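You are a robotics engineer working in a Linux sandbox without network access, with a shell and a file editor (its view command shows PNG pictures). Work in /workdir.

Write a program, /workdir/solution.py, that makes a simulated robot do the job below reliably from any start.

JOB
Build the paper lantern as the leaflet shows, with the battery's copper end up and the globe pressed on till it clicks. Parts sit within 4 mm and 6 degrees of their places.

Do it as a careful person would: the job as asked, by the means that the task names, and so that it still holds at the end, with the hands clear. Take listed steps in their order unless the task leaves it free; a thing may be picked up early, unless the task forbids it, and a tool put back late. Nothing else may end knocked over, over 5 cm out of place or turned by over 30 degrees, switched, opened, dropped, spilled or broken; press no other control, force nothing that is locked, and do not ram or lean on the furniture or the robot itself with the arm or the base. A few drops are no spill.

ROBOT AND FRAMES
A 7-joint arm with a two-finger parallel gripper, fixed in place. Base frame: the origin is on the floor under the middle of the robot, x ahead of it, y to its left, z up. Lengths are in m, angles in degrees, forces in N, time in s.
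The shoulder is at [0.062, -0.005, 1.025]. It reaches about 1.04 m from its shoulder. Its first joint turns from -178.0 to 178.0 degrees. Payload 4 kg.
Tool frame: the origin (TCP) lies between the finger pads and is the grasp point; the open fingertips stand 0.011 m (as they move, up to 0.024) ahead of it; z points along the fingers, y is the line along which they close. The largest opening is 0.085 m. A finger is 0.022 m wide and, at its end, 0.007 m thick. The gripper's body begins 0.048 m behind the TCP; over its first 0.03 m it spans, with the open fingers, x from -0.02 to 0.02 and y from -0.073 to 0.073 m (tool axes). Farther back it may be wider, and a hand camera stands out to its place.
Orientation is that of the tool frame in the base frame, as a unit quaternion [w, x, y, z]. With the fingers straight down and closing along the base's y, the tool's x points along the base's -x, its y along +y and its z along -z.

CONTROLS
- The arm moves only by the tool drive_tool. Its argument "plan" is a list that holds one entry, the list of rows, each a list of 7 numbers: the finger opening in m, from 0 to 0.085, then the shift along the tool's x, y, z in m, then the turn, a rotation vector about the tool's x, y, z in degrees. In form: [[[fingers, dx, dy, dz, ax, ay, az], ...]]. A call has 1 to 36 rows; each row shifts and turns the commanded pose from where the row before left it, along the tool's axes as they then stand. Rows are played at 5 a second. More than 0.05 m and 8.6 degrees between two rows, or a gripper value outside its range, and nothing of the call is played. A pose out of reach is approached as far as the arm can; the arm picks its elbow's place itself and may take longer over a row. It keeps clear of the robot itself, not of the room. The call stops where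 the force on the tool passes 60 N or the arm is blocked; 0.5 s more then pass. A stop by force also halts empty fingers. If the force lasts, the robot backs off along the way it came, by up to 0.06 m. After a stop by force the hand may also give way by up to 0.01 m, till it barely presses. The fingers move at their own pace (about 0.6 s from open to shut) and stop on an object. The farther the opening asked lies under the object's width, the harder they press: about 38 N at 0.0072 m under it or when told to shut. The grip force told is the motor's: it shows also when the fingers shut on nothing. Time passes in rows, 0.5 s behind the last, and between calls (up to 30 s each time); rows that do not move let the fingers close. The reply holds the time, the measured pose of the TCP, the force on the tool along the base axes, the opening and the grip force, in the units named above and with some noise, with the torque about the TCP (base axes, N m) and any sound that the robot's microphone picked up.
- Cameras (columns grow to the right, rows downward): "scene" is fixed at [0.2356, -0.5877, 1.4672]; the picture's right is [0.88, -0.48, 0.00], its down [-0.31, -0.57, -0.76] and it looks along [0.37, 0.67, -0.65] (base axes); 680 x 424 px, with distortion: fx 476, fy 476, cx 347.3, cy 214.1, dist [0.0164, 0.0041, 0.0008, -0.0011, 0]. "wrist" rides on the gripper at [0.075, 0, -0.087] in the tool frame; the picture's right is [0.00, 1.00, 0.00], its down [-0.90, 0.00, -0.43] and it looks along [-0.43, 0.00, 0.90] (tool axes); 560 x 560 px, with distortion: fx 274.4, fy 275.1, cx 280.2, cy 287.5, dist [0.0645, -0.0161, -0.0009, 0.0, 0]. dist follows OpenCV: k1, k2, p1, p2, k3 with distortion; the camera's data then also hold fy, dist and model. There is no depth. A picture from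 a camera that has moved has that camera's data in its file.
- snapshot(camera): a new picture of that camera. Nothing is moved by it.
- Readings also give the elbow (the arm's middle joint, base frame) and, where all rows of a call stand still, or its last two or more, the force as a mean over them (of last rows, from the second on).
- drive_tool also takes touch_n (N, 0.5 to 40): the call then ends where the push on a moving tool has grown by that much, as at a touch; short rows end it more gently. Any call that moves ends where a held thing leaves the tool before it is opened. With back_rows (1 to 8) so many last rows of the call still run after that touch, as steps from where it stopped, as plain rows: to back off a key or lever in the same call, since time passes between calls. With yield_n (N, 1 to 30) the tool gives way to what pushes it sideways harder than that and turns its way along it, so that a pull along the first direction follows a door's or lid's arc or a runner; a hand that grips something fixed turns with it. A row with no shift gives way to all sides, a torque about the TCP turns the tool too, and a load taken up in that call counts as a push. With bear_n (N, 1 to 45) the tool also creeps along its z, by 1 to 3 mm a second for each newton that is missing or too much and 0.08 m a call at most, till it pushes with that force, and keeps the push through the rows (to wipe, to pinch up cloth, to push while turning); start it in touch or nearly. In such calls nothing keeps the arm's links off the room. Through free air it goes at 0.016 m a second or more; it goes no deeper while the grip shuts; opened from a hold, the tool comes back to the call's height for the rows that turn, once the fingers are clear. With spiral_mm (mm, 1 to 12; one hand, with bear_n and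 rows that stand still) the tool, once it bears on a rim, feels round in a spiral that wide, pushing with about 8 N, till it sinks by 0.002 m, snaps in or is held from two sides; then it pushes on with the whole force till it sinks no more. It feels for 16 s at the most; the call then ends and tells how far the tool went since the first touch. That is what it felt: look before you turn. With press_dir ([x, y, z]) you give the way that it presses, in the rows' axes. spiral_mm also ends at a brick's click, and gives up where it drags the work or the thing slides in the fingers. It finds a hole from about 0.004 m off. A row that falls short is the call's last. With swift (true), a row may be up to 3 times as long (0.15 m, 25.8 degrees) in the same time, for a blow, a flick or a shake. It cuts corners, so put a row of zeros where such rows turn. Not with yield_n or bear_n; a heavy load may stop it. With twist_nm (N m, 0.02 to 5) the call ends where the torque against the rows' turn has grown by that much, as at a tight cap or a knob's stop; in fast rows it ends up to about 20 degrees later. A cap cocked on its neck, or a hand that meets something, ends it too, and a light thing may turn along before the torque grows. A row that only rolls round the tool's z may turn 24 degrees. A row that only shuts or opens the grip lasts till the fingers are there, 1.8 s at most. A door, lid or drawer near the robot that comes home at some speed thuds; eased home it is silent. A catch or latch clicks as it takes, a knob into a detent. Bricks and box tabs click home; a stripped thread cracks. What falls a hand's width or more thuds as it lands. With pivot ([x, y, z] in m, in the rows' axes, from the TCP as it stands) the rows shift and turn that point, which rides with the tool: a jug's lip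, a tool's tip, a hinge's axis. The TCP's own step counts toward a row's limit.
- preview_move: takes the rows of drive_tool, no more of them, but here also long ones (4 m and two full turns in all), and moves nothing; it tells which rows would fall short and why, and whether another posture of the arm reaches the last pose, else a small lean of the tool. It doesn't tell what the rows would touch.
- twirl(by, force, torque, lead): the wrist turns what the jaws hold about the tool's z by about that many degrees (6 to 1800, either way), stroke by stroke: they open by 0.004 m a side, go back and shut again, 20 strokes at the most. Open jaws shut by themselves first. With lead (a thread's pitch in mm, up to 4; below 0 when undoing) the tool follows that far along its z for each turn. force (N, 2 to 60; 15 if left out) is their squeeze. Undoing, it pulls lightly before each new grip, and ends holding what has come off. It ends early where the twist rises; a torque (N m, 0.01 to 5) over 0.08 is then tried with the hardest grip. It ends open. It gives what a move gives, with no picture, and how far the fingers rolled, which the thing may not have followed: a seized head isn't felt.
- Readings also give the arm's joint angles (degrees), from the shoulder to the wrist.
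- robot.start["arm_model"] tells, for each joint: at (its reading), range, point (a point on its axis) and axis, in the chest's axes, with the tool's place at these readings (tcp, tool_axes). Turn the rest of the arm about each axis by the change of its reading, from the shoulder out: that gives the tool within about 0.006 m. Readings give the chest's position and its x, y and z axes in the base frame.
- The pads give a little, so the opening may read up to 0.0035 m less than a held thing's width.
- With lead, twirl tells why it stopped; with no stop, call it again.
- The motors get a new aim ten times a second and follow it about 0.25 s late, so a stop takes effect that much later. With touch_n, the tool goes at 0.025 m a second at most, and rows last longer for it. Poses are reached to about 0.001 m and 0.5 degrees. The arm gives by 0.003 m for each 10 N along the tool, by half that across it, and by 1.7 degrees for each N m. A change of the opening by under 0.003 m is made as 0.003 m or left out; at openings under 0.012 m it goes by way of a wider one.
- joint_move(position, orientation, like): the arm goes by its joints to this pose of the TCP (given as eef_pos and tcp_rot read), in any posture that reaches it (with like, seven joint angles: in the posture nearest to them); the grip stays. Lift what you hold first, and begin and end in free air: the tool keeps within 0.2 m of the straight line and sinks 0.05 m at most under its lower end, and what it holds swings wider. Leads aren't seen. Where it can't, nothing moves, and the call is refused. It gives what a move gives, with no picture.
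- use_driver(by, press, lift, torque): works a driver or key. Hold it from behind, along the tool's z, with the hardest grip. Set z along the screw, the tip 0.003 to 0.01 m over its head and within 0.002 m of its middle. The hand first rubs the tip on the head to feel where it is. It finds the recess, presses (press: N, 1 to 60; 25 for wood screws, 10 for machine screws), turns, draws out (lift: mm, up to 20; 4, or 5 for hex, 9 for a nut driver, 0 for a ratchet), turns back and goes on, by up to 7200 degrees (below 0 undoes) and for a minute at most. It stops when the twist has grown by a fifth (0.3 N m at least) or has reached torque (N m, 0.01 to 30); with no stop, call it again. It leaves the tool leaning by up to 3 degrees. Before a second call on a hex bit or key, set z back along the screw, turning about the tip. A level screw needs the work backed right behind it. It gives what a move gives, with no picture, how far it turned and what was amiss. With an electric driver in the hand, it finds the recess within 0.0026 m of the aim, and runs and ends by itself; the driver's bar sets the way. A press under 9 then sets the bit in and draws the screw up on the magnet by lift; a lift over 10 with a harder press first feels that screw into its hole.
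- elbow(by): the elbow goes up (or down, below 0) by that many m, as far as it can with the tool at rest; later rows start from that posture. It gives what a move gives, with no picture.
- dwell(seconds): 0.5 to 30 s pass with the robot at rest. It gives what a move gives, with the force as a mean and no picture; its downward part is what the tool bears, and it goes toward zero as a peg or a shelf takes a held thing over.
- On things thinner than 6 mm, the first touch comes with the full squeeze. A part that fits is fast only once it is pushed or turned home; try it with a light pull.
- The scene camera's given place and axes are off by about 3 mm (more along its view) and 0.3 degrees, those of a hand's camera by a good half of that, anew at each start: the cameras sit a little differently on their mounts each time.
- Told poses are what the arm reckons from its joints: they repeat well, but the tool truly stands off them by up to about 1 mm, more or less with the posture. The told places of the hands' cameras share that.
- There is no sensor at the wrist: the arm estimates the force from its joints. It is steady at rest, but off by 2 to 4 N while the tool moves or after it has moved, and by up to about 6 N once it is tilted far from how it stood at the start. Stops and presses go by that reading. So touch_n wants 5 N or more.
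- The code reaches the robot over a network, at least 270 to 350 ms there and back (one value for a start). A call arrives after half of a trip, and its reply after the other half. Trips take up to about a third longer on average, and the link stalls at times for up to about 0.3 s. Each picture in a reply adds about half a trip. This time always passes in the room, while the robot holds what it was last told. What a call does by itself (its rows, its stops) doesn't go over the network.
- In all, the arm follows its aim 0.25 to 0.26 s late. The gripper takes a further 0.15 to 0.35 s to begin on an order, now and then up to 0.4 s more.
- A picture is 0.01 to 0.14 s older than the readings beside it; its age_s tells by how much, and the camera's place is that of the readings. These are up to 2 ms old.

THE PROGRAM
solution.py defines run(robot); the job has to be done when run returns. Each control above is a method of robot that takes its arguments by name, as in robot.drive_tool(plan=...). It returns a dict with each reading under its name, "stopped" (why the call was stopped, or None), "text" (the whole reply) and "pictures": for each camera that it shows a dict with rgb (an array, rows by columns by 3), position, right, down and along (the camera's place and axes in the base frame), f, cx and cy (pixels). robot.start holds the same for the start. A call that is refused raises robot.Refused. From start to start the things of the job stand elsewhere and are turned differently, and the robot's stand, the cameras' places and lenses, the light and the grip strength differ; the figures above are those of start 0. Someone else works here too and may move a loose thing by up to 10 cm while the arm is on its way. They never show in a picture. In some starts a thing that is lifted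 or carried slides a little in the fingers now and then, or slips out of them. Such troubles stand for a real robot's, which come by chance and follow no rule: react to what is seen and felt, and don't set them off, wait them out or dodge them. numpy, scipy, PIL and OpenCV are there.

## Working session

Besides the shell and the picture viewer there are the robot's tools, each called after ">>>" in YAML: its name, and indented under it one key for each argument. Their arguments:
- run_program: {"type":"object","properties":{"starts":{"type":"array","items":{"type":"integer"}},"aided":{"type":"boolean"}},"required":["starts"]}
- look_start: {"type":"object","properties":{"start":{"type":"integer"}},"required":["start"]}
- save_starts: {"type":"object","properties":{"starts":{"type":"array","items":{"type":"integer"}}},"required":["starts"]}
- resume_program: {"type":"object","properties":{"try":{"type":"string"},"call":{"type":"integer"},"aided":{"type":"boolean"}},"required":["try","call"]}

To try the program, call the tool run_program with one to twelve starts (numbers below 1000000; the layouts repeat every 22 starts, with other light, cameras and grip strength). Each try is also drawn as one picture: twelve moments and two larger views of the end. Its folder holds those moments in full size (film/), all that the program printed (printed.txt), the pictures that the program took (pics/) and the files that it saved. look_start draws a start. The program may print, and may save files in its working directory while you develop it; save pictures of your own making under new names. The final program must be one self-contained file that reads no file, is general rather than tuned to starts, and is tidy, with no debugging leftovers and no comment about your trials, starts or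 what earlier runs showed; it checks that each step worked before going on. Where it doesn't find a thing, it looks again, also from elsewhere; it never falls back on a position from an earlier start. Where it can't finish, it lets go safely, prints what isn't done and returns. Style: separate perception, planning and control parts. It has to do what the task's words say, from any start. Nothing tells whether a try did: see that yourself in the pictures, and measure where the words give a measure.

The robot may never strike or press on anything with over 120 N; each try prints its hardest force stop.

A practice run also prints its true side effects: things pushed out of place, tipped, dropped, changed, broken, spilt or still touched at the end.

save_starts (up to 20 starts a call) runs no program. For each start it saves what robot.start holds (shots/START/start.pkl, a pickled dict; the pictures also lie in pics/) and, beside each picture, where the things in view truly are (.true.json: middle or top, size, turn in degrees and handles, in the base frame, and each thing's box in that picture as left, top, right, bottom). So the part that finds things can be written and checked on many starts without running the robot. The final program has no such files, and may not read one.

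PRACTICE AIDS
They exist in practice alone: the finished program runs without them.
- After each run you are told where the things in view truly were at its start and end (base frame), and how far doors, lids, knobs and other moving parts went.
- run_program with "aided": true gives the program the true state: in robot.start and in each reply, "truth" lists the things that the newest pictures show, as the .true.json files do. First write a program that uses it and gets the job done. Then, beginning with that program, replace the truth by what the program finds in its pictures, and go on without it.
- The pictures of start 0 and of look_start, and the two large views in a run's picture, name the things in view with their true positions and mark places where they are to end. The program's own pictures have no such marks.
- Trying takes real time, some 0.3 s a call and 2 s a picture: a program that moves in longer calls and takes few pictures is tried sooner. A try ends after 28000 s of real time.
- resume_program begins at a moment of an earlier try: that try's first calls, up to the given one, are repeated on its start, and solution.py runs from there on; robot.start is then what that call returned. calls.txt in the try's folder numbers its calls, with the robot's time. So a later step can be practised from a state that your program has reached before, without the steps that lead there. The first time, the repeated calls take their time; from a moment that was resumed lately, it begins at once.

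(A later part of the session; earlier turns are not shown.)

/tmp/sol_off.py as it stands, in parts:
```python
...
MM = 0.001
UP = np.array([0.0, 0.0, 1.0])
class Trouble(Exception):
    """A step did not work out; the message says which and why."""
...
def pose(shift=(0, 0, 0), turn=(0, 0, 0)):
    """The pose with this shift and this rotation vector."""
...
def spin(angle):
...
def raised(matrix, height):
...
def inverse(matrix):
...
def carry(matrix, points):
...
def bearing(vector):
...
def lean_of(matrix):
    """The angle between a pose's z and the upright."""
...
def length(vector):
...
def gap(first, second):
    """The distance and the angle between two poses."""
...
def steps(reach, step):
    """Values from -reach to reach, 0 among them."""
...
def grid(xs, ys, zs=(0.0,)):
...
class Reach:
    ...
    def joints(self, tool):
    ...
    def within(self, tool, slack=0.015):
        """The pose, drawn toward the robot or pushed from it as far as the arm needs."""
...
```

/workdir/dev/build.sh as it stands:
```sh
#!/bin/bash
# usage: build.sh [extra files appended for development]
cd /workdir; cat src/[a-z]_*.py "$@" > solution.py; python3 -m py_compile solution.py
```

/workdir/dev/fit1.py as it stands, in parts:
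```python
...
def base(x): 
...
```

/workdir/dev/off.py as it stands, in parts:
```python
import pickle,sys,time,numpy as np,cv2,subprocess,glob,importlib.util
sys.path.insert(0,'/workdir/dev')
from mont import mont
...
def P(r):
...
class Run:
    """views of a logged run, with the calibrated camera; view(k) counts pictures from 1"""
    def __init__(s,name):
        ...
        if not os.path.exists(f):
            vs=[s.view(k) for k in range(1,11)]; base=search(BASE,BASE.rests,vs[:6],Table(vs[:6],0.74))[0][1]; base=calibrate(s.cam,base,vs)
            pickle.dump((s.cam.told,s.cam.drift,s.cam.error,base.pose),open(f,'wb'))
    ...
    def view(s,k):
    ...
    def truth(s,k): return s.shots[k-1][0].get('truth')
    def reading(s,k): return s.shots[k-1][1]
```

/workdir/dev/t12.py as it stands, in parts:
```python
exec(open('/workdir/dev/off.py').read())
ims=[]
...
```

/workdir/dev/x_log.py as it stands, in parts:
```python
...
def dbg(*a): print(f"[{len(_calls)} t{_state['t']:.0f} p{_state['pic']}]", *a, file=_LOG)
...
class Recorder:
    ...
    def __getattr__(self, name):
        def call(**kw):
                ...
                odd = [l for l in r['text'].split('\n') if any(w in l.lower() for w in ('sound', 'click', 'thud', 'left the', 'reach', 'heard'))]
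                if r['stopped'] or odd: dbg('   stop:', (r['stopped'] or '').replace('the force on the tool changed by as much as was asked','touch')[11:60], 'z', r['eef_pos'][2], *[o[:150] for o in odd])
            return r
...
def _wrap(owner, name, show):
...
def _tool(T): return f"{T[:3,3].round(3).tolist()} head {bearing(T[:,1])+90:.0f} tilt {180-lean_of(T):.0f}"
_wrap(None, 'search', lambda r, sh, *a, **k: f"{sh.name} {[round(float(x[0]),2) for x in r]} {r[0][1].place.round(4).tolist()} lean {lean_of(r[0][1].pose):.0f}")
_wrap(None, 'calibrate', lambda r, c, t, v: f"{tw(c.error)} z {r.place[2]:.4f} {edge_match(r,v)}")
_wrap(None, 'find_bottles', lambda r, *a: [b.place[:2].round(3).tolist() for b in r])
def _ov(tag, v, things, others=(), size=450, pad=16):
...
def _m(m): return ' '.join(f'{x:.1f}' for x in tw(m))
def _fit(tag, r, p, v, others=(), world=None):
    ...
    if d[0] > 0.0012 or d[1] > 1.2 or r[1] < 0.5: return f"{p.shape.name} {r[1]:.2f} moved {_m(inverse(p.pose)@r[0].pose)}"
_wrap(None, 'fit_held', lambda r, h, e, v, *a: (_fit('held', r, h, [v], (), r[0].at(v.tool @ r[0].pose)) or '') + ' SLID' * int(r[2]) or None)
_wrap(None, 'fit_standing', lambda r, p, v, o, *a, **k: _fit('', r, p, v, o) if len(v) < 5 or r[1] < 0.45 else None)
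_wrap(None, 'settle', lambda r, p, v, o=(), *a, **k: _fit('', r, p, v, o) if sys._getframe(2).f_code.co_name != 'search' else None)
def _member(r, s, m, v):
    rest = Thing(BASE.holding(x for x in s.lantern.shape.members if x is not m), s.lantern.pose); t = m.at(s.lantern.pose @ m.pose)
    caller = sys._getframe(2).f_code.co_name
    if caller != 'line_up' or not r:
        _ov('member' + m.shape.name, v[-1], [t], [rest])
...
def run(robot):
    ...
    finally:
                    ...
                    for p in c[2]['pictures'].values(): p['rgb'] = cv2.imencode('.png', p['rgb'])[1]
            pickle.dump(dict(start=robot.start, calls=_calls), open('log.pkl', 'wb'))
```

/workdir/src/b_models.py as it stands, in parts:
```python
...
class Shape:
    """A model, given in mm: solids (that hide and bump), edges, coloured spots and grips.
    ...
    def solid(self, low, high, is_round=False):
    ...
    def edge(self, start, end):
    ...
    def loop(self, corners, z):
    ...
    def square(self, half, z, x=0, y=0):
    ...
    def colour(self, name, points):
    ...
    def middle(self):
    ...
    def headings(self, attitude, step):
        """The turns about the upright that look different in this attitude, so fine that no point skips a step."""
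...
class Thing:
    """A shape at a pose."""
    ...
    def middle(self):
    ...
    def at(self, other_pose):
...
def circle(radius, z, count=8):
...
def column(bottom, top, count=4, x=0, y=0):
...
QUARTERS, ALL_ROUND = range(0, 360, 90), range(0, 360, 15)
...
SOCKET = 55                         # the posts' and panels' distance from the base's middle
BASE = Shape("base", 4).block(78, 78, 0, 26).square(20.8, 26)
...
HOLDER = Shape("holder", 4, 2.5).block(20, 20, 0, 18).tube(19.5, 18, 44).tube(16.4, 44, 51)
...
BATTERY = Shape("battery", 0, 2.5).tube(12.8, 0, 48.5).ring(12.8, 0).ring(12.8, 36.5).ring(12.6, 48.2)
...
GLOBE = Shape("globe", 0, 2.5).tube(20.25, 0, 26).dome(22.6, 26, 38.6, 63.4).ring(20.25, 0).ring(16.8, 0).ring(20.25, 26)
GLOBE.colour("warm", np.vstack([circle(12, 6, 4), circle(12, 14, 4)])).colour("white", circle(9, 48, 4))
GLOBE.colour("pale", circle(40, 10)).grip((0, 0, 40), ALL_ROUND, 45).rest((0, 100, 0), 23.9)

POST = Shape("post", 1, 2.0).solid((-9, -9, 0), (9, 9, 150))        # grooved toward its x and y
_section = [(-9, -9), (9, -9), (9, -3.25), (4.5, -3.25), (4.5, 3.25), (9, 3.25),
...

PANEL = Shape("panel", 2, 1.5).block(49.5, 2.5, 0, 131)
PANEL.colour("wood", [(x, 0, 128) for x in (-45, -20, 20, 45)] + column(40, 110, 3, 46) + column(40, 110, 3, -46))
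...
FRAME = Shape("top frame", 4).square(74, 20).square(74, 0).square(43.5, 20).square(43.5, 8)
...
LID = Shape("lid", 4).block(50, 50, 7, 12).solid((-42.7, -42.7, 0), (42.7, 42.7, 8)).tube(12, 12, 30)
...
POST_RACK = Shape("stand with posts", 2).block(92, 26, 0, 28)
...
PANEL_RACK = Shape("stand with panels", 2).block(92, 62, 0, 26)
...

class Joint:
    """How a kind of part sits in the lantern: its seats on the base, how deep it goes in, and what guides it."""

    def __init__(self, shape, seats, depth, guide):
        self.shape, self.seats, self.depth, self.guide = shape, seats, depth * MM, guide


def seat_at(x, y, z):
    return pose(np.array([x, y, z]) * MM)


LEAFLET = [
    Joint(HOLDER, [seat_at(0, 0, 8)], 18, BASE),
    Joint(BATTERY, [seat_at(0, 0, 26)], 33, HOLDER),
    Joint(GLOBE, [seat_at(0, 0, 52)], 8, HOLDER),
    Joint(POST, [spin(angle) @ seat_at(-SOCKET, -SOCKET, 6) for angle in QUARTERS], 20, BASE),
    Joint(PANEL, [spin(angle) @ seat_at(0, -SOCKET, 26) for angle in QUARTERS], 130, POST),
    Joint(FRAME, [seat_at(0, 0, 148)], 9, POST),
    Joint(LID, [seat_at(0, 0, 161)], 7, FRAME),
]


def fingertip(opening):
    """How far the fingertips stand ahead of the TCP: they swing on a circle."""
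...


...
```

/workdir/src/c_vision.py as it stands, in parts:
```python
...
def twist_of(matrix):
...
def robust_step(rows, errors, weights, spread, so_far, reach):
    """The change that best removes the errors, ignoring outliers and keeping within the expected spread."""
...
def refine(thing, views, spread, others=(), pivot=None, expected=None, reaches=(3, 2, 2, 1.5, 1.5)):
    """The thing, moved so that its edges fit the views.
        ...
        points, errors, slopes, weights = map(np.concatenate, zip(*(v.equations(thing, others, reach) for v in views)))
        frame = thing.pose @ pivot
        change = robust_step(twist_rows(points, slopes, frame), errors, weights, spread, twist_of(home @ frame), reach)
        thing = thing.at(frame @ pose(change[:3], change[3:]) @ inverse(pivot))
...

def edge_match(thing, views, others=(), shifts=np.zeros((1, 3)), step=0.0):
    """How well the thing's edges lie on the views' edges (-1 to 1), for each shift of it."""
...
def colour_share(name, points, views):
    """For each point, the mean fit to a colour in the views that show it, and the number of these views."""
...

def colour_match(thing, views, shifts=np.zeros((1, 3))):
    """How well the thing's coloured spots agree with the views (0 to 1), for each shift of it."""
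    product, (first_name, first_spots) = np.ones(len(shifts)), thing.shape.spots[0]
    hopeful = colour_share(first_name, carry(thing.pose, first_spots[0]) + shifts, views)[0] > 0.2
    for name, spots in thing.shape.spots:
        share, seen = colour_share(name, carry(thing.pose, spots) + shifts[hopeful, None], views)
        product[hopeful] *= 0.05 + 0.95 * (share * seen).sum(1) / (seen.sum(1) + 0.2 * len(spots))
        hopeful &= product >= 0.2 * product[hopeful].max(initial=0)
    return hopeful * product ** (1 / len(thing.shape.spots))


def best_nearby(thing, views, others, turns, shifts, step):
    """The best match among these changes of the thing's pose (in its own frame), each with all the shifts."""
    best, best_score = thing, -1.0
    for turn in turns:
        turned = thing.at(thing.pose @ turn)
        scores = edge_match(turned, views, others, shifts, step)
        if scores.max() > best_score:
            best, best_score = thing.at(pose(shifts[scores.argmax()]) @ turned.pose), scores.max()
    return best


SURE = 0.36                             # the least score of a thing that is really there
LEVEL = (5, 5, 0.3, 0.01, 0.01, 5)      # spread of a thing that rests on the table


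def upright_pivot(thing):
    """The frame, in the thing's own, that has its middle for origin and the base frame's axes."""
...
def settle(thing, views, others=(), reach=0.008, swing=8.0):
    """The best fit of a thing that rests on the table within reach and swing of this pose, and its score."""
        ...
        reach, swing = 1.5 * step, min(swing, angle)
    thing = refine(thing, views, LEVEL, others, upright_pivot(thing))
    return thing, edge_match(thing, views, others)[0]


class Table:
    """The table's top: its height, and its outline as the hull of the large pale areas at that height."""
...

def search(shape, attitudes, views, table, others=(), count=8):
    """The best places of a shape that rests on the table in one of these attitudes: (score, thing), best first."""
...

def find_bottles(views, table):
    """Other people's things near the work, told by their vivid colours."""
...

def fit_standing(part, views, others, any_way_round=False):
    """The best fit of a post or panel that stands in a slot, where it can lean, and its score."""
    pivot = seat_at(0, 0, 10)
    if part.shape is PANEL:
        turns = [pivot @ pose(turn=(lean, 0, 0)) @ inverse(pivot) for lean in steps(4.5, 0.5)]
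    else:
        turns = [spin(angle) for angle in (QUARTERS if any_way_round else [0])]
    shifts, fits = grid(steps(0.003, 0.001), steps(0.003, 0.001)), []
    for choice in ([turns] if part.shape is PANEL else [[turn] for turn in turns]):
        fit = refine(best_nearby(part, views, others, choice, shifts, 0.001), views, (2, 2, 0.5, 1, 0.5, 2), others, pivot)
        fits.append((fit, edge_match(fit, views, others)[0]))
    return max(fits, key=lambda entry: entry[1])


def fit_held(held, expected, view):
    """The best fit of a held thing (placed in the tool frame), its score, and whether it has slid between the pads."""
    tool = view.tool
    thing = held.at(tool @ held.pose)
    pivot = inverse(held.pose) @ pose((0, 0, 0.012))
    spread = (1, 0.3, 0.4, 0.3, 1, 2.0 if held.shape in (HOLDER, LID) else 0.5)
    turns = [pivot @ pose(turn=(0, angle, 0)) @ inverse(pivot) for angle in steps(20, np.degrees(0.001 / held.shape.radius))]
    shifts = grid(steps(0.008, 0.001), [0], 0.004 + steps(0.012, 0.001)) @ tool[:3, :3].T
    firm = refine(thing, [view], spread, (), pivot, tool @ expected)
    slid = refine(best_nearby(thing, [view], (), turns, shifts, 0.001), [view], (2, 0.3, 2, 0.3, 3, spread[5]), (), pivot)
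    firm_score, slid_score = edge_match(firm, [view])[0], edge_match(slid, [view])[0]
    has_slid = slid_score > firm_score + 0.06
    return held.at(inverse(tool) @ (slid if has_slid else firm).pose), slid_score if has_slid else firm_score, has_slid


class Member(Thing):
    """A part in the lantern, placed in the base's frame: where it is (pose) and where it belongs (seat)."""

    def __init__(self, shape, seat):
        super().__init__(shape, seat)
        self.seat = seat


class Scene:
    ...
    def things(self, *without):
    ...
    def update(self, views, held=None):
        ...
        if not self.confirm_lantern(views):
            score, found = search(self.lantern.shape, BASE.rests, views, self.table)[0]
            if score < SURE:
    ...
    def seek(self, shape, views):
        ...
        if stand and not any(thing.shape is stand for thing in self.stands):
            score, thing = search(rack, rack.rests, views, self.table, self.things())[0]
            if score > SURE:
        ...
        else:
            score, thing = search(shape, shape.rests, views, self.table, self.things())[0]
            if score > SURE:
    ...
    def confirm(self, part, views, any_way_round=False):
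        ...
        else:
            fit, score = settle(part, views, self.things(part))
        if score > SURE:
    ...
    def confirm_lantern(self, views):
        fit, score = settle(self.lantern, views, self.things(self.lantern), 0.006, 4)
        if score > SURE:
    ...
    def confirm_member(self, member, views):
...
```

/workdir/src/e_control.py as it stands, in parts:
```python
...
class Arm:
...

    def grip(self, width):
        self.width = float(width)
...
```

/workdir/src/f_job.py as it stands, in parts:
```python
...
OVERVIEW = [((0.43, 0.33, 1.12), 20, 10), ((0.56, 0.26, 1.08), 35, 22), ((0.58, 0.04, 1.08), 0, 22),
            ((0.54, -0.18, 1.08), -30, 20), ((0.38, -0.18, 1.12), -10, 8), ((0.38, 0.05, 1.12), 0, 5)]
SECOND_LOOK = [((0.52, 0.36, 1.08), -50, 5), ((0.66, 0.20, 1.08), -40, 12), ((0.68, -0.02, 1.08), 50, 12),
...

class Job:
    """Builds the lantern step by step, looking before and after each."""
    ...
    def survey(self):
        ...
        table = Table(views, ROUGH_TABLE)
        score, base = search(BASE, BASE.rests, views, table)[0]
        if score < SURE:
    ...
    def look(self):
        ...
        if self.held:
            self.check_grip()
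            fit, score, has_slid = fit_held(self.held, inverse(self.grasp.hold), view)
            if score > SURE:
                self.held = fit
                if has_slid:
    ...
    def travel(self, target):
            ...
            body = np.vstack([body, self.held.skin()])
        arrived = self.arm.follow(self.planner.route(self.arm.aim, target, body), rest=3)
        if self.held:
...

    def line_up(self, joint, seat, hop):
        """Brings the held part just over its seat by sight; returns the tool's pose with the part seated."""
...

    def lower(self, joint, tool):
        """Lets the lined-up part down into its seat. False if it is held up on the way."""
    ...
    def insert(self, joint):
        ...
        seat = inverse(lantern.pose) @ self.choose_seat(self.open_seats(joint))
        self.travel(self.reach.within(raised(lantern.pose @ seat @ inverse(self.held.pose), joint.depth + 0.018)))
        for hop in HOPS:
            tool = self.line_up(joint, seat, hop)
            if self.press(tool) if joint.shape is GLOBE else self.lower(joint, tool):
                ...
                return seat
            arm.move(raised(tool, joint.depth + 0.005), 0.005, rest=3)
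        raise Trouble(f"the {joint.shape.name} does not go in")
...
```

View /tmp/m.png

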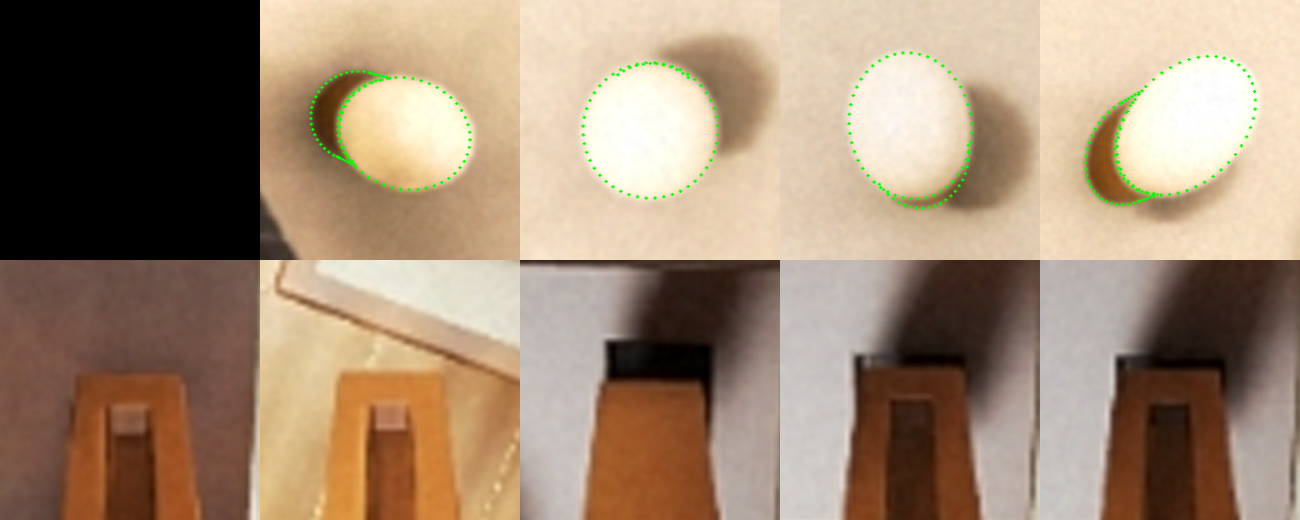

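```bash
cd /workdir && cat > dev/ed.py <<'EOF'
def sub(path, old, new):
    path='/workdir/src/'+path if '/' not in path else path
    s=open(path).read(); assert s.count(old)==1,(path,old[:60],s.count(old)); open(path,'w').write(s.replace(old,new))
def block(path, start, end, new):
    """replaces from start up to (not including) end"""
    path='/workdir/src/'+path if '/' not in path else path
    s=open(path).read(); assert s.count(start)==1,(path,start,s.count(start)); i=s.index(start); j=s.index(end,i+1) if end else len(s)
    open(path,'w').write(s[:i]+new+s[j:])
EOF
python3 - <<'EOF'
import sys; sys.path.insert(0,'/workdir/dev')
from ed import *
m='b_models.py'
block(m,'POST = Shape(','PANEL = Shape(','''POST = Shape("post", 1, 2.0).solid((-9, -9, 0), (9, 9, 150))        # grooved toward its x and y, down to a solid foot
_section = [(-9, -9), (9, -9), (9, -3.25), (4.5, -3.25), (4.5, 3.25), (9, 3.25),
            (9, 9), (3.25, 9), (3.25, 4.5), (-3.25, 4.5), (-3.25, 9), (-9, 9)]
POST.loop(_section, 150).square(9, 0).edge((9, -3.25, 18), (9, 3.25, 18)).edge((-3.25, 9, 18), (3.25, 9, 18))
for _x, _y in _section:
    if 9 in (abs(_x), abs(_y)):
        POST.edge((_x, _y, 0 if abs(_x) == abs(_y) else 18), (_x, _y, 150))
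POST.colour("wood", column(30, 145, 6)).grip((0, 0, 132), QUARTERS, 18)

''')
sub(m,'GLOBE.colour("warm", np.vstack([circle(12, 6, 4), circle(12, 14, 4)]))','GLOBE.colour("warm", circle(17, 3))')
block(m,'class Joint:','def fingertip','''class Joint:
    """How a kind of part sits in the lantern: its seats on the base, how deep it goes in, and what guides it."""

    def __init__(self, shape, seats, depth, guide):
        self.shape, self.seats, self.depth, self.guide = shape, seats, depth * MM, guide


def seat_at(x, y, z):
    return pose(np.array([x, y, z]) * MM)


LEAFLET = [
    Joint(HOLDER, [seat_at(0, 0, 8)], 18, BASE),
    Joint(BATTERY, [seat_at(0, 0, 26)], 33, HOLDER),
    Joint(GLOBE, [seat_at(0, 0, 52)], 8, HOLDER),
    Joint(POST, [spin(angle) @ seat_at(-SOCKET, -SOCKET, 8) for angle in QUARTERS], 18, BASE),
    Joint(PANEL, [spin(angle) @ seat_at(0, -SOCKET, 26) for angle in QUARTERS], 132, POST),
    Joint(FRAME, [seat_at(0, 0, 149)], 9, POST),
    Joint(LID, [seat_at(0, 0, 162)], 7, FRAME),
]


''')
v='c_vision.py'
sub(v,'''        frame = thing.pose @ pivot
        change = robust_step(''','''        weights = weights * 0.1 / (0.25 + (slopes ** 2).sum(1) * (0.3 * MM) ** 2)       # the model's errors do not average out
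        frame = thing.pose @ pivot
        change = robust_step(''')
sub(v,'others=(), shifts=np.zeros((1, 3)), step=0.0):','others=(), shifts=np.zeros((1, 3)), step=0.0006):')
block(v,'def colour_match','def upright_pivot','''def colour_match(thing, views, shifts=np.zeros((1, 3))):
    """How well the thing's coloured spots agree with the views (0 to 1), for each shift of it."""
    product, (first_name, first_spots) = np.ones(len(shifts)), thing.shape.spots[0]
    hopeful = colour_share(first_name, carry(thing.pose, first_spots[[0, len(first_spots) // 2]]) + shifts[:, None], views)[0].max(1) > 0.1
    for name, spots in thing.shape.spots:
        share, seen = colour_share(name, carry(thing.pose, spots) + shifts[hopeful, None], views)
        product[hopeful] *= 0.05 + 0.95 * (share * seen).sum(1) / (seen.sum(1) + 0.2 * len(spots))
        hopeful &= product >= 0.1 * product[hopeful].max(initial=0)
    return hopeful * product ** (1 / len(thing.shape.spots))


def best_nearby(thing, views, others, turns, shifts, step, doubts=0.0):
    """The best match among these changes of the thing's pose (in its own frame), each with all the shifts.

    doubts, by turn and shift, are taken off the scores.
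    """
    scores = np.array([edge_match(thing.at(thing.pose @ turn), views, others, shifts, step) for turn in turns]) - doubts
    turn, shift = np.unravel_index(scores.argmax(), scores.shape)
    return thing.at(pose(shifts[shift]) @ thing.pose @ turns[turn])


SURE = 0.36                             # the least score of a thing that is really there


''')
sub(v,'''    thing = refine(thing, views, LEVEL, others, upright_pivot(thing))
    return thing, edge_match(thing, views, others)[0]
''','''    thing = refine(thing, views, (3, 3, 0.3, 0.01, 0.01, 3), others, upright_pivot(thing))
    return thing, edge_match(thing, views, others)[0]


def fit_resting(thing, views, others):
    """The fit of a thing on the table, and its score. It has stayed put unless a place nearby fits clearly better."""
    shifts = grid(steps(0.0015, 0.0005), steps(0.0015, 0.0005))
    start = best_nearby(thing, views, others, [np.eye(4)], shifts, 0.0006, 30 * np.linalg.norm(shifts, axis=1))
    stayed = refine(start, views, (0.7, 0.7, 0.3, 0.01, 0.01, 1), others, upright_pivot(thing), thing.pose)
    score = edge_match(stayed, views, others)[0]
    moved, moved_score = settle(thing, views, others) if score < 0.6 else (stayed, score)
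    return (moved, moved_score) if moved_score > score + 0.1 else (stayed, score)
''')
block(v,'def search(','def find_bottles','''def search(shape, views, table, others=(), count=6):
    """The best place of a shape that rests on the table in any of its attitudes, and its score."""
    step = np.clip(shape.radius / 5, 0.005, 0.010)
    reach = 0.035 if shape in (POST_RACK, PANEL_RACK) else 1.5 * step
    places, best = table.places(step), (None, 0.0)
    for other in others:
        places = places[other.distance(places + UP * 0.013) > 0.008]
    for attitude in shape.rests:
        turns = [spin(angle) @ attitude for angle in shape.headings(attitude, 1.5 * step)]
        scores = np.array([colour_match(Thing(shape, turn), views, places) for turn in turns])
        for _ in range(count):
            turn, index = np.unravel_index(scores.argmax(), scores.shape)
            swing = 180 / max(shape.folds, 2) if attitude[2, 2] > 0.99 else 20
            thing, score = settle(Thing(shape, pose(places[index]) @ turns[turn]), views, others, reach, swing)
            best = max(best, (thing, score * colour_match(thing, views)[0] ** 0.5), key=lambda entry: entry[1])
            scores[:, np.linalg.norm(places - places[index], axis=1) < reach + step] = 0
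            if best[1] > 0.53:
                return best
    return best


''')
block(v,'def fit_standing','class Member','''def fit_standing(part, views, others, any_way_round=False):
    """The best fit of a post or panel that stands in a slot, where a panel can lean, and its score."""
    pivot, shifts = seat_at(0, 0, 10), grid(steps(0.002, 0.0005), steps(0.002, 0.0005))
    if part.shape is PANEL:
        choices = [[pivot @ pose(turn=(lean, 0, 0)) @ inverse(pivot) for lean in steps(6.5, 0.3)]]
    else:
        choices = [[spin(angle)] for angle in (QUARTERS if any_way_round else [0])]
    fits = []
    for turns in choices:
        start = best_nearby(part, views, others, turns, shifts, 0.0006, 30 * np.linalg.norm(shifts, axis=1))
        fit = refine(start, views, (0.7, 0.7, 0.3, 0.5 if part.shape is PANEL else 0.1, 0.1, 1), others, pivot)
        fits.append((fit, edge_match(fit, views, others)[0]))
    return max(fits, key=lambda entry: entry[1])


def fit_held(held, expected, view):
    """The best fit of a held thing (placed in the tool frame), its score, and whether it has slid between the pads.

    It may have sunk by its weight, been pushed back, or swung about the line between the pads.
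    """
    tool, thing = view.tool, held.at(view.tool @ expected)
    pivot = inverse(expected) @ pose((0, 0, 0.012))
    swings = steps(12, np.degrees(0.0007 / held.shape.radius))
    turns = [pivot @ pose(turn=(0, angle, 0)) @ inverse(pivot) for angle in swings]
    sinking = tool[:3, 2] if tool[2, 2] < -0.9 else tool[:3, ::2] @ -tool[2, ::2]
    aside, sunk, _ = grid(steps(0.003 if tool[2, 2] < -0.9 else 0.009, 0.0006), 0.0048 + steps(0.012, 0.0006)).T
    shifts = np.outer(aside, np.cross(tool[:3, 1], sinking)) + np.outer(sunk, sinking)
    doubts = np.minimum(0.025 * np.abs(swings), 0.12)[:, None] + np.minimum(25 * np.abs(aside), 0.08) + np.minimum(25 * np.abs(sunk), 0.05)
    start = best_nearby(thing, [view], (), turns, shifts, 0.0006, doubts)
    distance, angle = gap(thing.pose @ pivot, start.pose @ pivot)
    has_slid = distance > 0.0016 or angle > 1.2
    spread = (0.7, 0.3, 0.4, 0.3, 0.6, 2.0 if held.shape in (HOLDER, LID) else 0.5)
    fit = refine(start, [view], spread, (), pivot, None if has_slid else thing.pose, (2, 2, 1.5, 1.5))
    return held.at(inverse(tool) @ fit.pose), edge_match(fit, [view])[0], has_slid


''')
sub(v,'score, found = search(self.lantern.shape, BASE.rests, views, self.table)[0]','found, score = search(self.lantern.shape, views, self.table)')
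sub(v,'score, thing = search(rack, rack.rests, views, self.table, self.things())[0]','thing, score = search(rack, views, self.table, self.things())')
sub(v,'score, thing = search(shape, shape.rests, views, self.table, self.things())[0]','thing, score = search(shape, views, self.table, self.things())')
sub(v,'fit, score = settle(part, views, self.things(part))','fit, score = fit_resting(part, views, self.things(part))')
sub(v,'fit, score = settle(self.lantern, views, self.things(self.lantern), 0.006, 4)','fit, score = fit_resting(self.lantern, views, self.things(self.lantern))')
c='e_control.py'
sub(c,'''    def grip(self, width):''','''    def tidy_elbow(self):
        """Brings the elbow back up when it has drifted far to one side."""
        if abs(self.joints[2]) > 45:
            self._note(self.robot.elbow(by=0.2))

    def grip(self, width):''')
j='f_job.py'
sub(j,'((0.38, -0.18, 1.12), -10, 8), ((0.38, 0.05, 1.12), 0, 5)]','((0.43, -0.18, 1.10), -10, 0), ((0.45, 0.05, 1.10), 0, -5)]')
sub(j,'score, base = search(BASE, BASE.rests, views, table)[0]','base, score = search(BASE, views, table)')
block(j,'HOPS = ','class Job','''HOPS = [(0, 0), (0, 0)] + [(radius * np.cos(angle), radius * np.sin(angle))
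                           for radius in (0.8 * MM, 1.6 * MM) for angle in np.radians([0, 180, 90, 270, 45, 225, 135, 315])]
HOVER = 0.016                           # how far over its seat's rim a part is held for lining up


''')
sub(j,'''        arrived = self.arm.follow(''','''        self.arm.tidy_elbow()
        arrived = self.arm.follow(''')
sub(j,'''        self.check_grip()
        arm.move(self.reach.within(raised(arm.aim, 0.03)), 0.008, rest=2)
        self.look()
''','''        self.check_grip()
        arm.move(self.reach.within(raised(arm.aim, 0.03)), 0.008, rest=1)
        self.check_grip()
''')
block(j,'    def line_up(','    def lower(','''    def sight_seat(self, joint, seat):
        """Refits the lantern, and the posts if they guide the part, in a new picture."""
        scene, views = self.scene, [self.look()]
        if not scene.confirm_lantern(views):
            raise Trouble("the lantern is no longer where it was")
        if joint.guide is POST:
            for post in scene.guides(joint, seat):
                scene.confirm_member(post, views)

    def line_up(self, joint, seat, hop):
        """Brings the held part just over its seat by sight; returns the tool's pose with the part seated."""
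        arm, scene = self.arm, self.scene
        for _ in range(4):
            if joint.shape is FRAME:        # it hides the lantern
                self.look()
            else:
                self.sight_seat(joint, seat)
            tool = scene.mouth(joint, seat) @ inverse(self.held.pose)
            distance, angle = gap(arm.aim, raised(tool, joint.depth + HOVER))
            if distance < 0.0025 and angle < 1.5:
                break
            arm.move(self.reach.within(raised(tool, joint.depth + HOVER)), 0.004, 2, rest=3)
        tool = pose(spin(bearing(tool[:, 1]) + 90)[:3, :2] @ hop) @ tool
        arm.move(raised(tool, joint.depth + 0.004), 0.003, rest=3, touch_n=9)
        arm.anchor()
        return tool

''')
sub(j,'''        self.travel(self.reach.within(raised(lantern.pose @ seat @ inverse(self.held.pose), joint.depth + 0.018)))
        for hop in HOPS:
''','''        over = raised(lantern.pose @ seat @ inverse(self.held.pose), joint.depth + HOVER)
        if joint.shape is FRAME:
            self.travel(self.reach.within(raised(over @ pose((-0.11, 0, 0)), 0.02)))
            self.sight_seat(joint, seat)
            over = raised(lantern.pose @ seat @ inverse(self.held.pose), joint.depth + HOVER)
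        self.travel(self.reach.within(over))
        for hop in HOPS:
''')
sub(j,'arm.move(raised(tool, joint.depth + 0.005), 0.005, rest=3)','arm.move(self.reach.within(raised(tool, joint.depth + HOVER)), 0.005, rest=3)')
x='/workdir/dev/x_log.py'
block(x,"_wrap(None, 'search'","_wrap(None, 'calibrate'","""_wrap(None, 'search', lambda r, sh, *a, **k: f"{sh.name} {r[1]:.2f} " + (f"{r[0].middle.round(3).tolist()} lean {lean_of(r[0].pose):.0f}" if r[0] else '') if r[1] < 0.5 or _state['pic'] > 10 else None)
""")
block(x,"_wrap(None, 'fit_held'","_wrap(None, 'fit_standing'","""def _held(r, h, e, v):
    _state.setdefault('held', []).append((_state['pic'], h.shape.name, e.copy(), r[0].pose.copy(), r[1], r[2]))
    _ov('held' + h.shape.name, v, [r[0].at(v.tool @ r[0].pose)]); _state.setdefault('scores', {}).setdefault('held' + h.shape.name, []).append(round(float(r[1]), 2))
    d = r[0].pose @ inverse(e); p = pose((0, 0, 0.012))
    if r[2] or r[1] < 0.5: return f"{h.shape.name} {r[1]:.2f} by {_m(inverse(p) @ d @ p)}" + ' SLID' * int(r[2])
_wrap(None, 'fit_held', _held)
""")
block(x,"_wrap(None, 'settle'","def _member","""_wrap(None, 'fit_resting', lambda r, p, v, o: _fit('', r, p, v, o))
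""")
sub(x,"caller != 'line_up'","caller != 'sight_seat'")
sub(x,"pickle.dump(dict(start=robot.start, calls=_calls)","pickle.dump(dict(start=robot.start, calls=_calls, held=_state.get('held'))")
sub(x,"if r['stopped'] or odd: dbg(","if r['stopped'] and 'as much as was asked' not in r['stopped'] or odd: dbg(")
sub(x,"""(r['stopped'] or '').replace('the force on the tool changed by as much as was asked','touch')[11:60]""","""(r['stopped'] or '')[:100]""")
sub('/workdir/dev/off.py',"base=search(BASE,BASE.rests,vs[:6],Table(vs[:6],0.74))[0][1]","base=search(BASE,vs[:6],Table(vs[:6],0.74))[0]")
EOF
cat > dev/t13.py <<'EOF'
exec(open('/workdir/dev/off.py').read())
R=Run('012_start23')
vs=[R.view(k) for k in range(28,34)]
t0=time.time(); g,sc=search(GLOBE,vs,Table(vs,R.base[2,3])); print(sc,g.place-R.bias,lean_of(g.pose),time.time()-t0)
vs=[R.view(k) for k in range(1,11)]; g,sc=search(GLOBE,vs,Table(vs,R.base[2,3])); print(sc,g.middle-R.bias)
for k in (23,24):
    f,sc=fit_resting(g,[R.view(k)],[]); print(k,sc,(f.middle-g.middle)*1e3); g=f
e=inverse(P(R.d['calls'][75][2]))@g.pose
for k in (25,26):
    t0=time.time(); f,sc,sl=fit_held(g.at(e),e,R.view(k)); print(k,sc,sl,twist_of(inverse(e)@f.pose)*[1e3,1e3,1e3,1,1,1],time.time()-t0)
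R=Run('012_start22'); vs=[R.view(k) for k in range(1,11)]
S=Scene(Table(vs,R.base[2,3]),Thing(BASE,R.base)); S.update(vs)
for k0,ks in ((40,(41,42,43)),(48,(49,50,51,52)),(93,(94,95,96,97,98)),(105,(106,107,108)),(114,(115,116,117)),(132,(133,134,135,136)),(139,(140,141,148,149)),(152,(153,154,155))):
    tool=R.view(k0).tool; part=min(S.loose,key=lambda p:length((p.middle-tool[:3,3])[:2])-0.06*(p.shape is FRAME))
    before=part.pose
    for k in (k0-1,k0): S.confirm(part,[R.view(k)])
    print(part.shape.name,'confirm moved',twist_of(inverse(before)@part.pose)*[1e3,1e3,1e3,1,1,1])
    i=R.shots[k0][2]; g=P(next(c[2] for c in R.d['calls'][R.shots[k0-1][2]+1:i] if c[2]['grasp_force']>10)); e=inverse(g)@part.pose
    if part.shape is PANEL: e[1,3]=0; e[:3,:3]=Rotation.from_matrix(e[:3,:3]).as_matrix(); e=pose(e[:3,3])@pose(turn=(-np.degrees(np.arcsin(e[1,2])),0,0))@pose(-e[:3,3])@e
    S.loose.remove(part)
    for k in ks:
        t0=time.time(); f,sc,sl=fit_held(part.at(e),e,R.view(k)); d=f.pose@inverse(e); print('  ',k,round(sc,2),sl,'pads',twist_of(d)*[1e3,1e3,1e3,1,1,1],'foot',(f.place-e[:3,3])*1e3,round(time.time()-t0,1))
        if sl: e=f.pose
EOF
python3 dev/t13.py
```

```text
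0.2299126084640899 [ 0.414 -0.224  0.769] 99.99993736138121 5.173877477645874
0.6863930345806956 [ 0.491 -0.065  0.764]
23 0.5405075124607656 [-0.363 -0.007  0.12 ]
24 0.4777331092888994 [-0.284 -0.118 -0.029]
25 0.5088642761686264 False [ 0.145  0.017  0.146 -0.001 -0.007 -0.001] 0.1590287685394287
26 0.45554853544150087 False [ 0.03   0.014  0.042  0.012  0.025 -0.004] 0.1276111602783203
post confirm moved [ 0.033  0.782  0.008 -0.014  0.     0.032]
   41 0.54 True pads [-0.984 -0.058  1.2    0.003 -1.049 -0.013] foot [-3.634 -0.065  1.158] 0.2
   42 0.59 False pads [ 0.081 -0.003  0.016 -0.038  0.042  0.007] foot [0.187 0.093 0.019] 0.2
   43 0.57 False pads [ 0.01  -0.005  0.006 -0.026  0.105  0.005] foot [0.278 0.06  0.014] 0.2
post confirm moved [-0.629 -0.239  0.075 -0.012 -0.032  0.041]
   49 0.64 True pads [-0.648 -0.152  0.074  0.007 -1.689 -0.058] foot [-4.903 -0.168  0.019] 0.2
   50 0.67 False pads [ 0.026 -0.115  0.005 -0.017 -0.173 -0.039] foot [-0.411 -0.069 -0.01 ] 0.1
   51 0.69 True pads [ 0.626 -0.123 -0.056 -0.012  1.569 -0.032] foot [ 4.579 -0.09   0.016] 0.1
   52 0.69 False pads [-0.066 -0.058 -0.011 -0.026  0.045 -0.03 ] foot [ 0.047  0.008 -0.011] 0.1
post confirm moved [-0.037  0.749  0.02  -0.012 -0.005 -0.006]
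   94 0.55 False pads [-0.17  -0.045 -0.016  0.002  0.032 -0.009] foot [-0.09  -0.049 -0.016] 0.1
   95 0.64 True pads [-0.807  0.054  3.503  0.012 -0.327 -0.002] foot [-1.633  0.024  3.495] 0.1
   96 0.6 False pads [-0.194  0.035 -0.048  0.023  0.115  0.011] foot [ 0.104 -0.025 -0.043] 0.1
   97 0.63 False pads [-0.184  0.032 -0.044  0.018  0.101  0.006] foot [ 0.078 -0.016 -0.039] 0.1
   98 0.61 False pads [-0.171  0.021 -0.038  0.01   0.101  0.009] foot [ 0.092 -0.005 -0.033] 0.1
post confirm moved [-0.784  0.531  0.025  0.01  -0.015  0.027]
   106 0.76 False pads [ 0.064 -0.006  0.036 -0.019 -0.069 -0.011] foot [-0.112  0.041  0.037] 0.1
   107 0.69 True pads [-0.38  -0.067  2.299  0.049  0.132 -0.028] foot [-0.044 -0.191  2.298] 0.1
   108 0.7 False pads [-0.24  -0.01  -0.069  0.027  0.037  0.008] foot [-0.145 -0.078 -0.069] 0.1
panel confirm moved [ 0.195  0.111  0.016  0.015  0.007 -0.011]
   115 0.71 False pads [-0.102 -0.042 -0.022  0.048  0.04  -0.082] foot [-0.008 -0.157 -0.022] 0.1
   116 0.65 False pads [-0.071 -0.055 -0.011  0.007  0.021 -0.013] foot [-0.021 -0.072 -0.011] 0.2
   117 0.62 False pads [-0.057 -0.052 -0.025 -0.007  0.014 -0.01 ] foot [-0.025 -0.036 -0.025] 0.2
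panel confirm moved [-0.56   0.604  0.04   0.308 -0.002  0.136]
   133 0.51 False pads [-0.091  0.006 -0.016 -0.07  -0.178  0.092] foot [-0.513  0.174 -0.012] 0.1
   134 0.65 False pads [-0.099  0.036 -0.016  0.017 -0.195  0.079] foot [-0.56  -0.002 -0.012] 0.1
   135 0.55 False pads [0.062 0.031 0.009 0.029 0.132 0.072] foot [ 0.373 -0.035  0.005] 0.2
   136 0.6 False pads [-0.095  0.035 -0.015 -0.035 -0.207  0.115] foot [-0.584  0.121 -0.01 ] 0.1
top frame confirm moved [ 0.255  0.197 -0.076 -0.    -0.     0.139]
   140 0.72 False pads [-0.492 -0.112 -0.215  0.193 -0.198 -0.209] foot [-0.805 -0.211 -0.412] 0.2
   141 0.57 True pads [-0.109  0.028  4.854 -0.034  0.421 -0.141] foot [-0.042  0.043  4.884] 0.2
   148 0.68 False pads [-0.252 -0.066 -0.031  0.064 -0.114 -0.248] foot [-0.573 -0.106 -0.096] 0.2
   149 0.66 False pads [-0.335 -0.033 -0.027  0.069 -0.153 -0.251] foot [-0.683 -0.076 -0.097] 0.2
lid confirm moved [-0.447 -0.14  -0.129  0.    -0.     0.508]
   153 0.77 True pads [-1.077  0.161  1.18  -0.09  -0.013  0.58 ] foot [-1.077  0.228  1.182] 0.1
   154 0.72 False pads [-0.087  0.106 -0.006 -0.044 -0.051 -0.039] foot [-0.122  0.137 -0.006] 0.1
   155 0.76 False pads [-0.079  0.108 -0.01  -0.051  0.017 -0.013] foot [-0.067  0.143 -0.009] 0.1
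```

```bash
cd /workdir && python3 - <<'EOF'
exec(open('/workdir/dev/off.py').read())
R=Run('012_start22')
for k in (40,41,42,43,48,49,50,51,93,94,95,96,105,106,107,108):
    r=R.reading(k); t=min([t for t in R.truth(k) if 'grooved' in t['name']],key=lambda t:length(np.array(t['centre'][:2])-r['eef_pos'][:2]))
    print(k,carry(inverse(P(r)),np.array(t['centre'])+R.bias)*1e3,t['tilt'],end=' | ')
print()
R=Run('012_start23')
vs=[R.view(k) for k in range(28,34)]
g=Thing(GLOBE,pose(np.array([0.537,-0.176,0.74])+R.bias))
print(colour_match(g,vs))
for name,sp in GLOBE.spots: print(name,colour_share(name,carry(g.pose,sp),vs)[0].round(2))
T=Table(vs,R.base[2,3]); pl=T.places(0.0063); sc=colour_match(Thing(GLOBE,np.eye(4)),vs,pl); o=np.argsort(-sc)[:400:20]; print(np.c_[pl[o,:2],sc[o]].T)
EOF
```

```text
40 [ 0.208 -0.514 69.734] 0 | 41 [ 0.621  0.585 70.635] 0 | 42 [ 0.488  0.894 69.668] 5 | 43 [ 0.902  0.032 70.026] 2 | 48 [ 1.305 -0.425 70.632] 0 | 49 [ 1.125  0.18  69.74 ] 0 | 50 [ 1.327  0.656 69.399] 1 | 51 [ 1.419 -0.012 69.505] 1 | 93 [ 0.521  0.488 70.632] 0 | 94 [ 1.122  0.356 70.449] 0 | 95 [-0.921  0.085 72.16 ] 4 | 96 [-0.178  0.039 72.582] 3 | 105 [ 0.311 -0.113 69.432] 0 | 106 [ 2.114  0.142 70.733] 0 | 107 [ 0.713  0.313 71.53 ] 0 | 108 [ 0.429 -0.735 71.533] 0 | 
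[0.616]
warm [0.25 0.35 0.27 0.43 0.65 0.21 0.   0.  ]
white [0.86 0.85 0.99 0.92]
pale [1.   1.   0.88 1.   0.82 0.94 1.   0.98]
[[ 0.727  0.715  0.96   0.954  0.771  0.954  0.79   0.948  0.721  0.721  0.519  0.74   0.967  0.765  0.664  0.784  0.929  0.967  0.954  0.645]
 [ 0.195  0.183 -0.107  0.057 -0.252  0.069 -0.29  -0.227  0.233  0.145 -0.378 -0.372 -0.101  0.082 -0.372 -0.309  0.05  -0.057 -0.315  0.372]
 [ 0.691  0.648  0.636  0.627  0.622  0.618  0.615  0.609  0.604  0.602  0.598  0.594  0.591  0.589  0.585  0.582  0.58   0.577  0.574  0.572]]
```

```bash
cd /workdir && python3 - <<'EOF'
import sys; sys.path.insert(0,'/workdir/dev')
from ed import *
sub('c_vision.py','''        for _ in range(count):
            turn, index''','''        if len(turns) == 1:     # a round thing shows little colour from above, but its outline is quickly tried
            hopeful = np.flatnonzero(scores[0] > 0.5 * scores.max())
            for some in np.array_split(hopeful, 1 + len(hopeful) // 150):
                outline = edge_match(Thing(shape, pose(places[some[0]]) @ turns[0]), views, (), places[some] - places[some[0]], step)
                scores[0, some] += outline.clip(0)
        for _ in range(count):
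            turn, index''')
EOF
sed -i 's/((40,(41,42,43)),(48,(49,50,51,52)),(93,(94,95,96,97,98)),(105,(106,107,108)),(114,(115,116,117)),(132,(133,134,135,136)),(139,(140,141,148,149)),(152,(153,154,155)))/((40,(42,43)),(48,(50,51,49)),(93,(95,96)),(105,(107,108)))/; s/^        if sl: e=f.pose/        ims.append(overlay(R.view(k),[f.at(R.view(k).tool@f.pose)],400,8)); e=f.pose if sl else e/; s/^R=Run(.012_start22.)/ims=[];&/' dev/t13.py; echo "cv2.imwrite('/tmp/m.png',np.vstack([np.hstack([i[:,100:300] for i in ims[:9]])]))" >> dev/t13.py; python3 dev/t13.py
```

```text
0.6110790475168615 [ 0.538 -0.176  0.74 ] 3.4764421610577404e-05 1.8394672870635986
0.6863930345806956 [ 0.491 -0.065  0.764]
23 0.5405075124607656 [-0.363 -0.007  0.12 ]
24 0.4777331092888994 [-0.284 -0.118 -0.029]
25 0.5088642761686264 False [ 0.145  0.017  0.146 -0.001 -0.007 -0.001] 0.13503456115722656
26 0.45554853544150087 False [ 0.03   0.014  0.042  0.012  0.025 -0.004] 0.1251051425933838
post confirm moved [ 0.033  0.782  0.008 -0.014  0.     0.032]
   42 0.67 False pads [ 0.168  0.003  0.064 -0.006 -0.078  0.001] foot [-0.029  0.019  0.062] 0.2
   43 0.65 False pads [ 0.067 -0.019  0.045  0.006 -0.042 -0.002] foot [-0.039 -0.034  0.044] 0.2
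post confirm moved [-0.629 -0.239  0.075 -0.012 -0.032  0.041]
   50 0.7 False pads [-0.09  -0.18  -0.026  0.026 -0.058 -0.074] foot [-0.237 -0.246 -0.026] 0.2
   51 0.68 False pads [-0.061 -0.176 -0.01   0.019 -0.093 -0.07 ] foot [-0.295 -0.224 -0.01 ] 0.2
   49 0.64 True pads [-0.648 -0.152  0.074  0.007 -1.689 -0.058] foot [-4.903 -0.168  0.019] 0.2
post confirm moved [-0.037  0.749  0.02  -0.012 -0.005 -0.006]
   95 0.64 True pads [-0.807  0.054  3.503  0.012 -0.327 -0.002] foot [-1.633  0.024  3.495] 0.3
   96 0.6 False pads [-0.194  0.035 -0.048  0.023  0.115  0.011] foot [ 0.104 -0.025 -0.043] 0.3
post confirm moved [-0.784  0.531  0.025  0.01  -0.015  0.027]
   107 0.69 True pads [-0.38  -0.067  2.299  0.049  0.132 -0.028] foot [-0.044 -0.191  2.298] 0.3
   108 0.7 False pads [-0.24  -0.01  -0.069  0.027  0.037  0.008] foot [-0.145 -0.078 -0.069] 0.2
```

View /tmp/m.png

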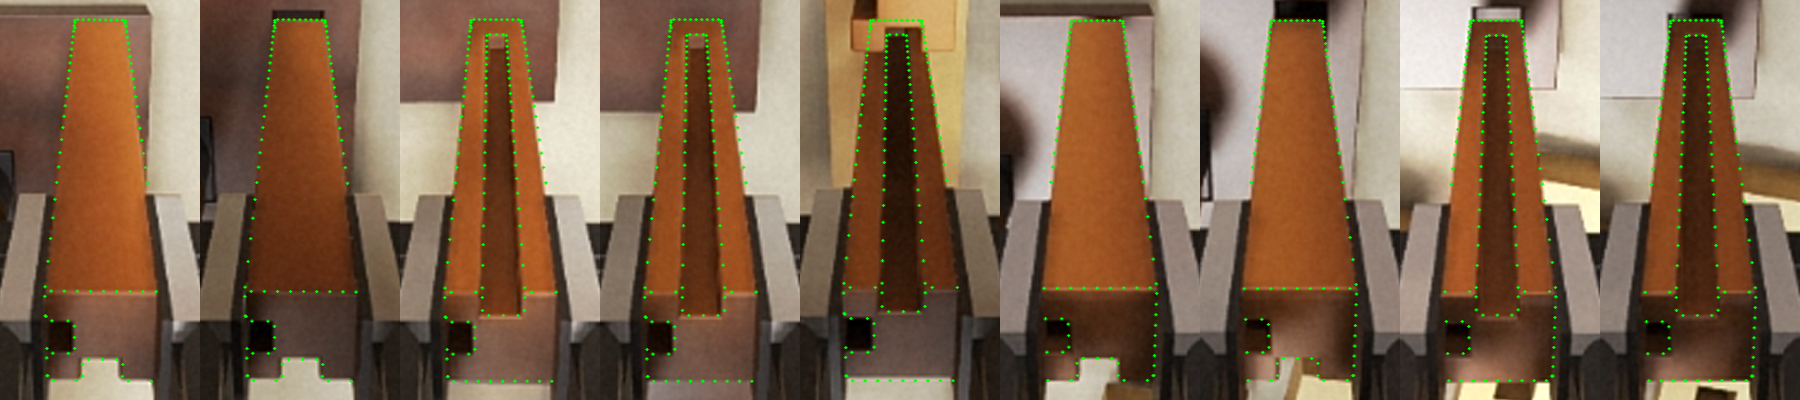

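```bash
cd /workdir && dev/build.sh dev/x_log.py
```

```text
(no output)
```

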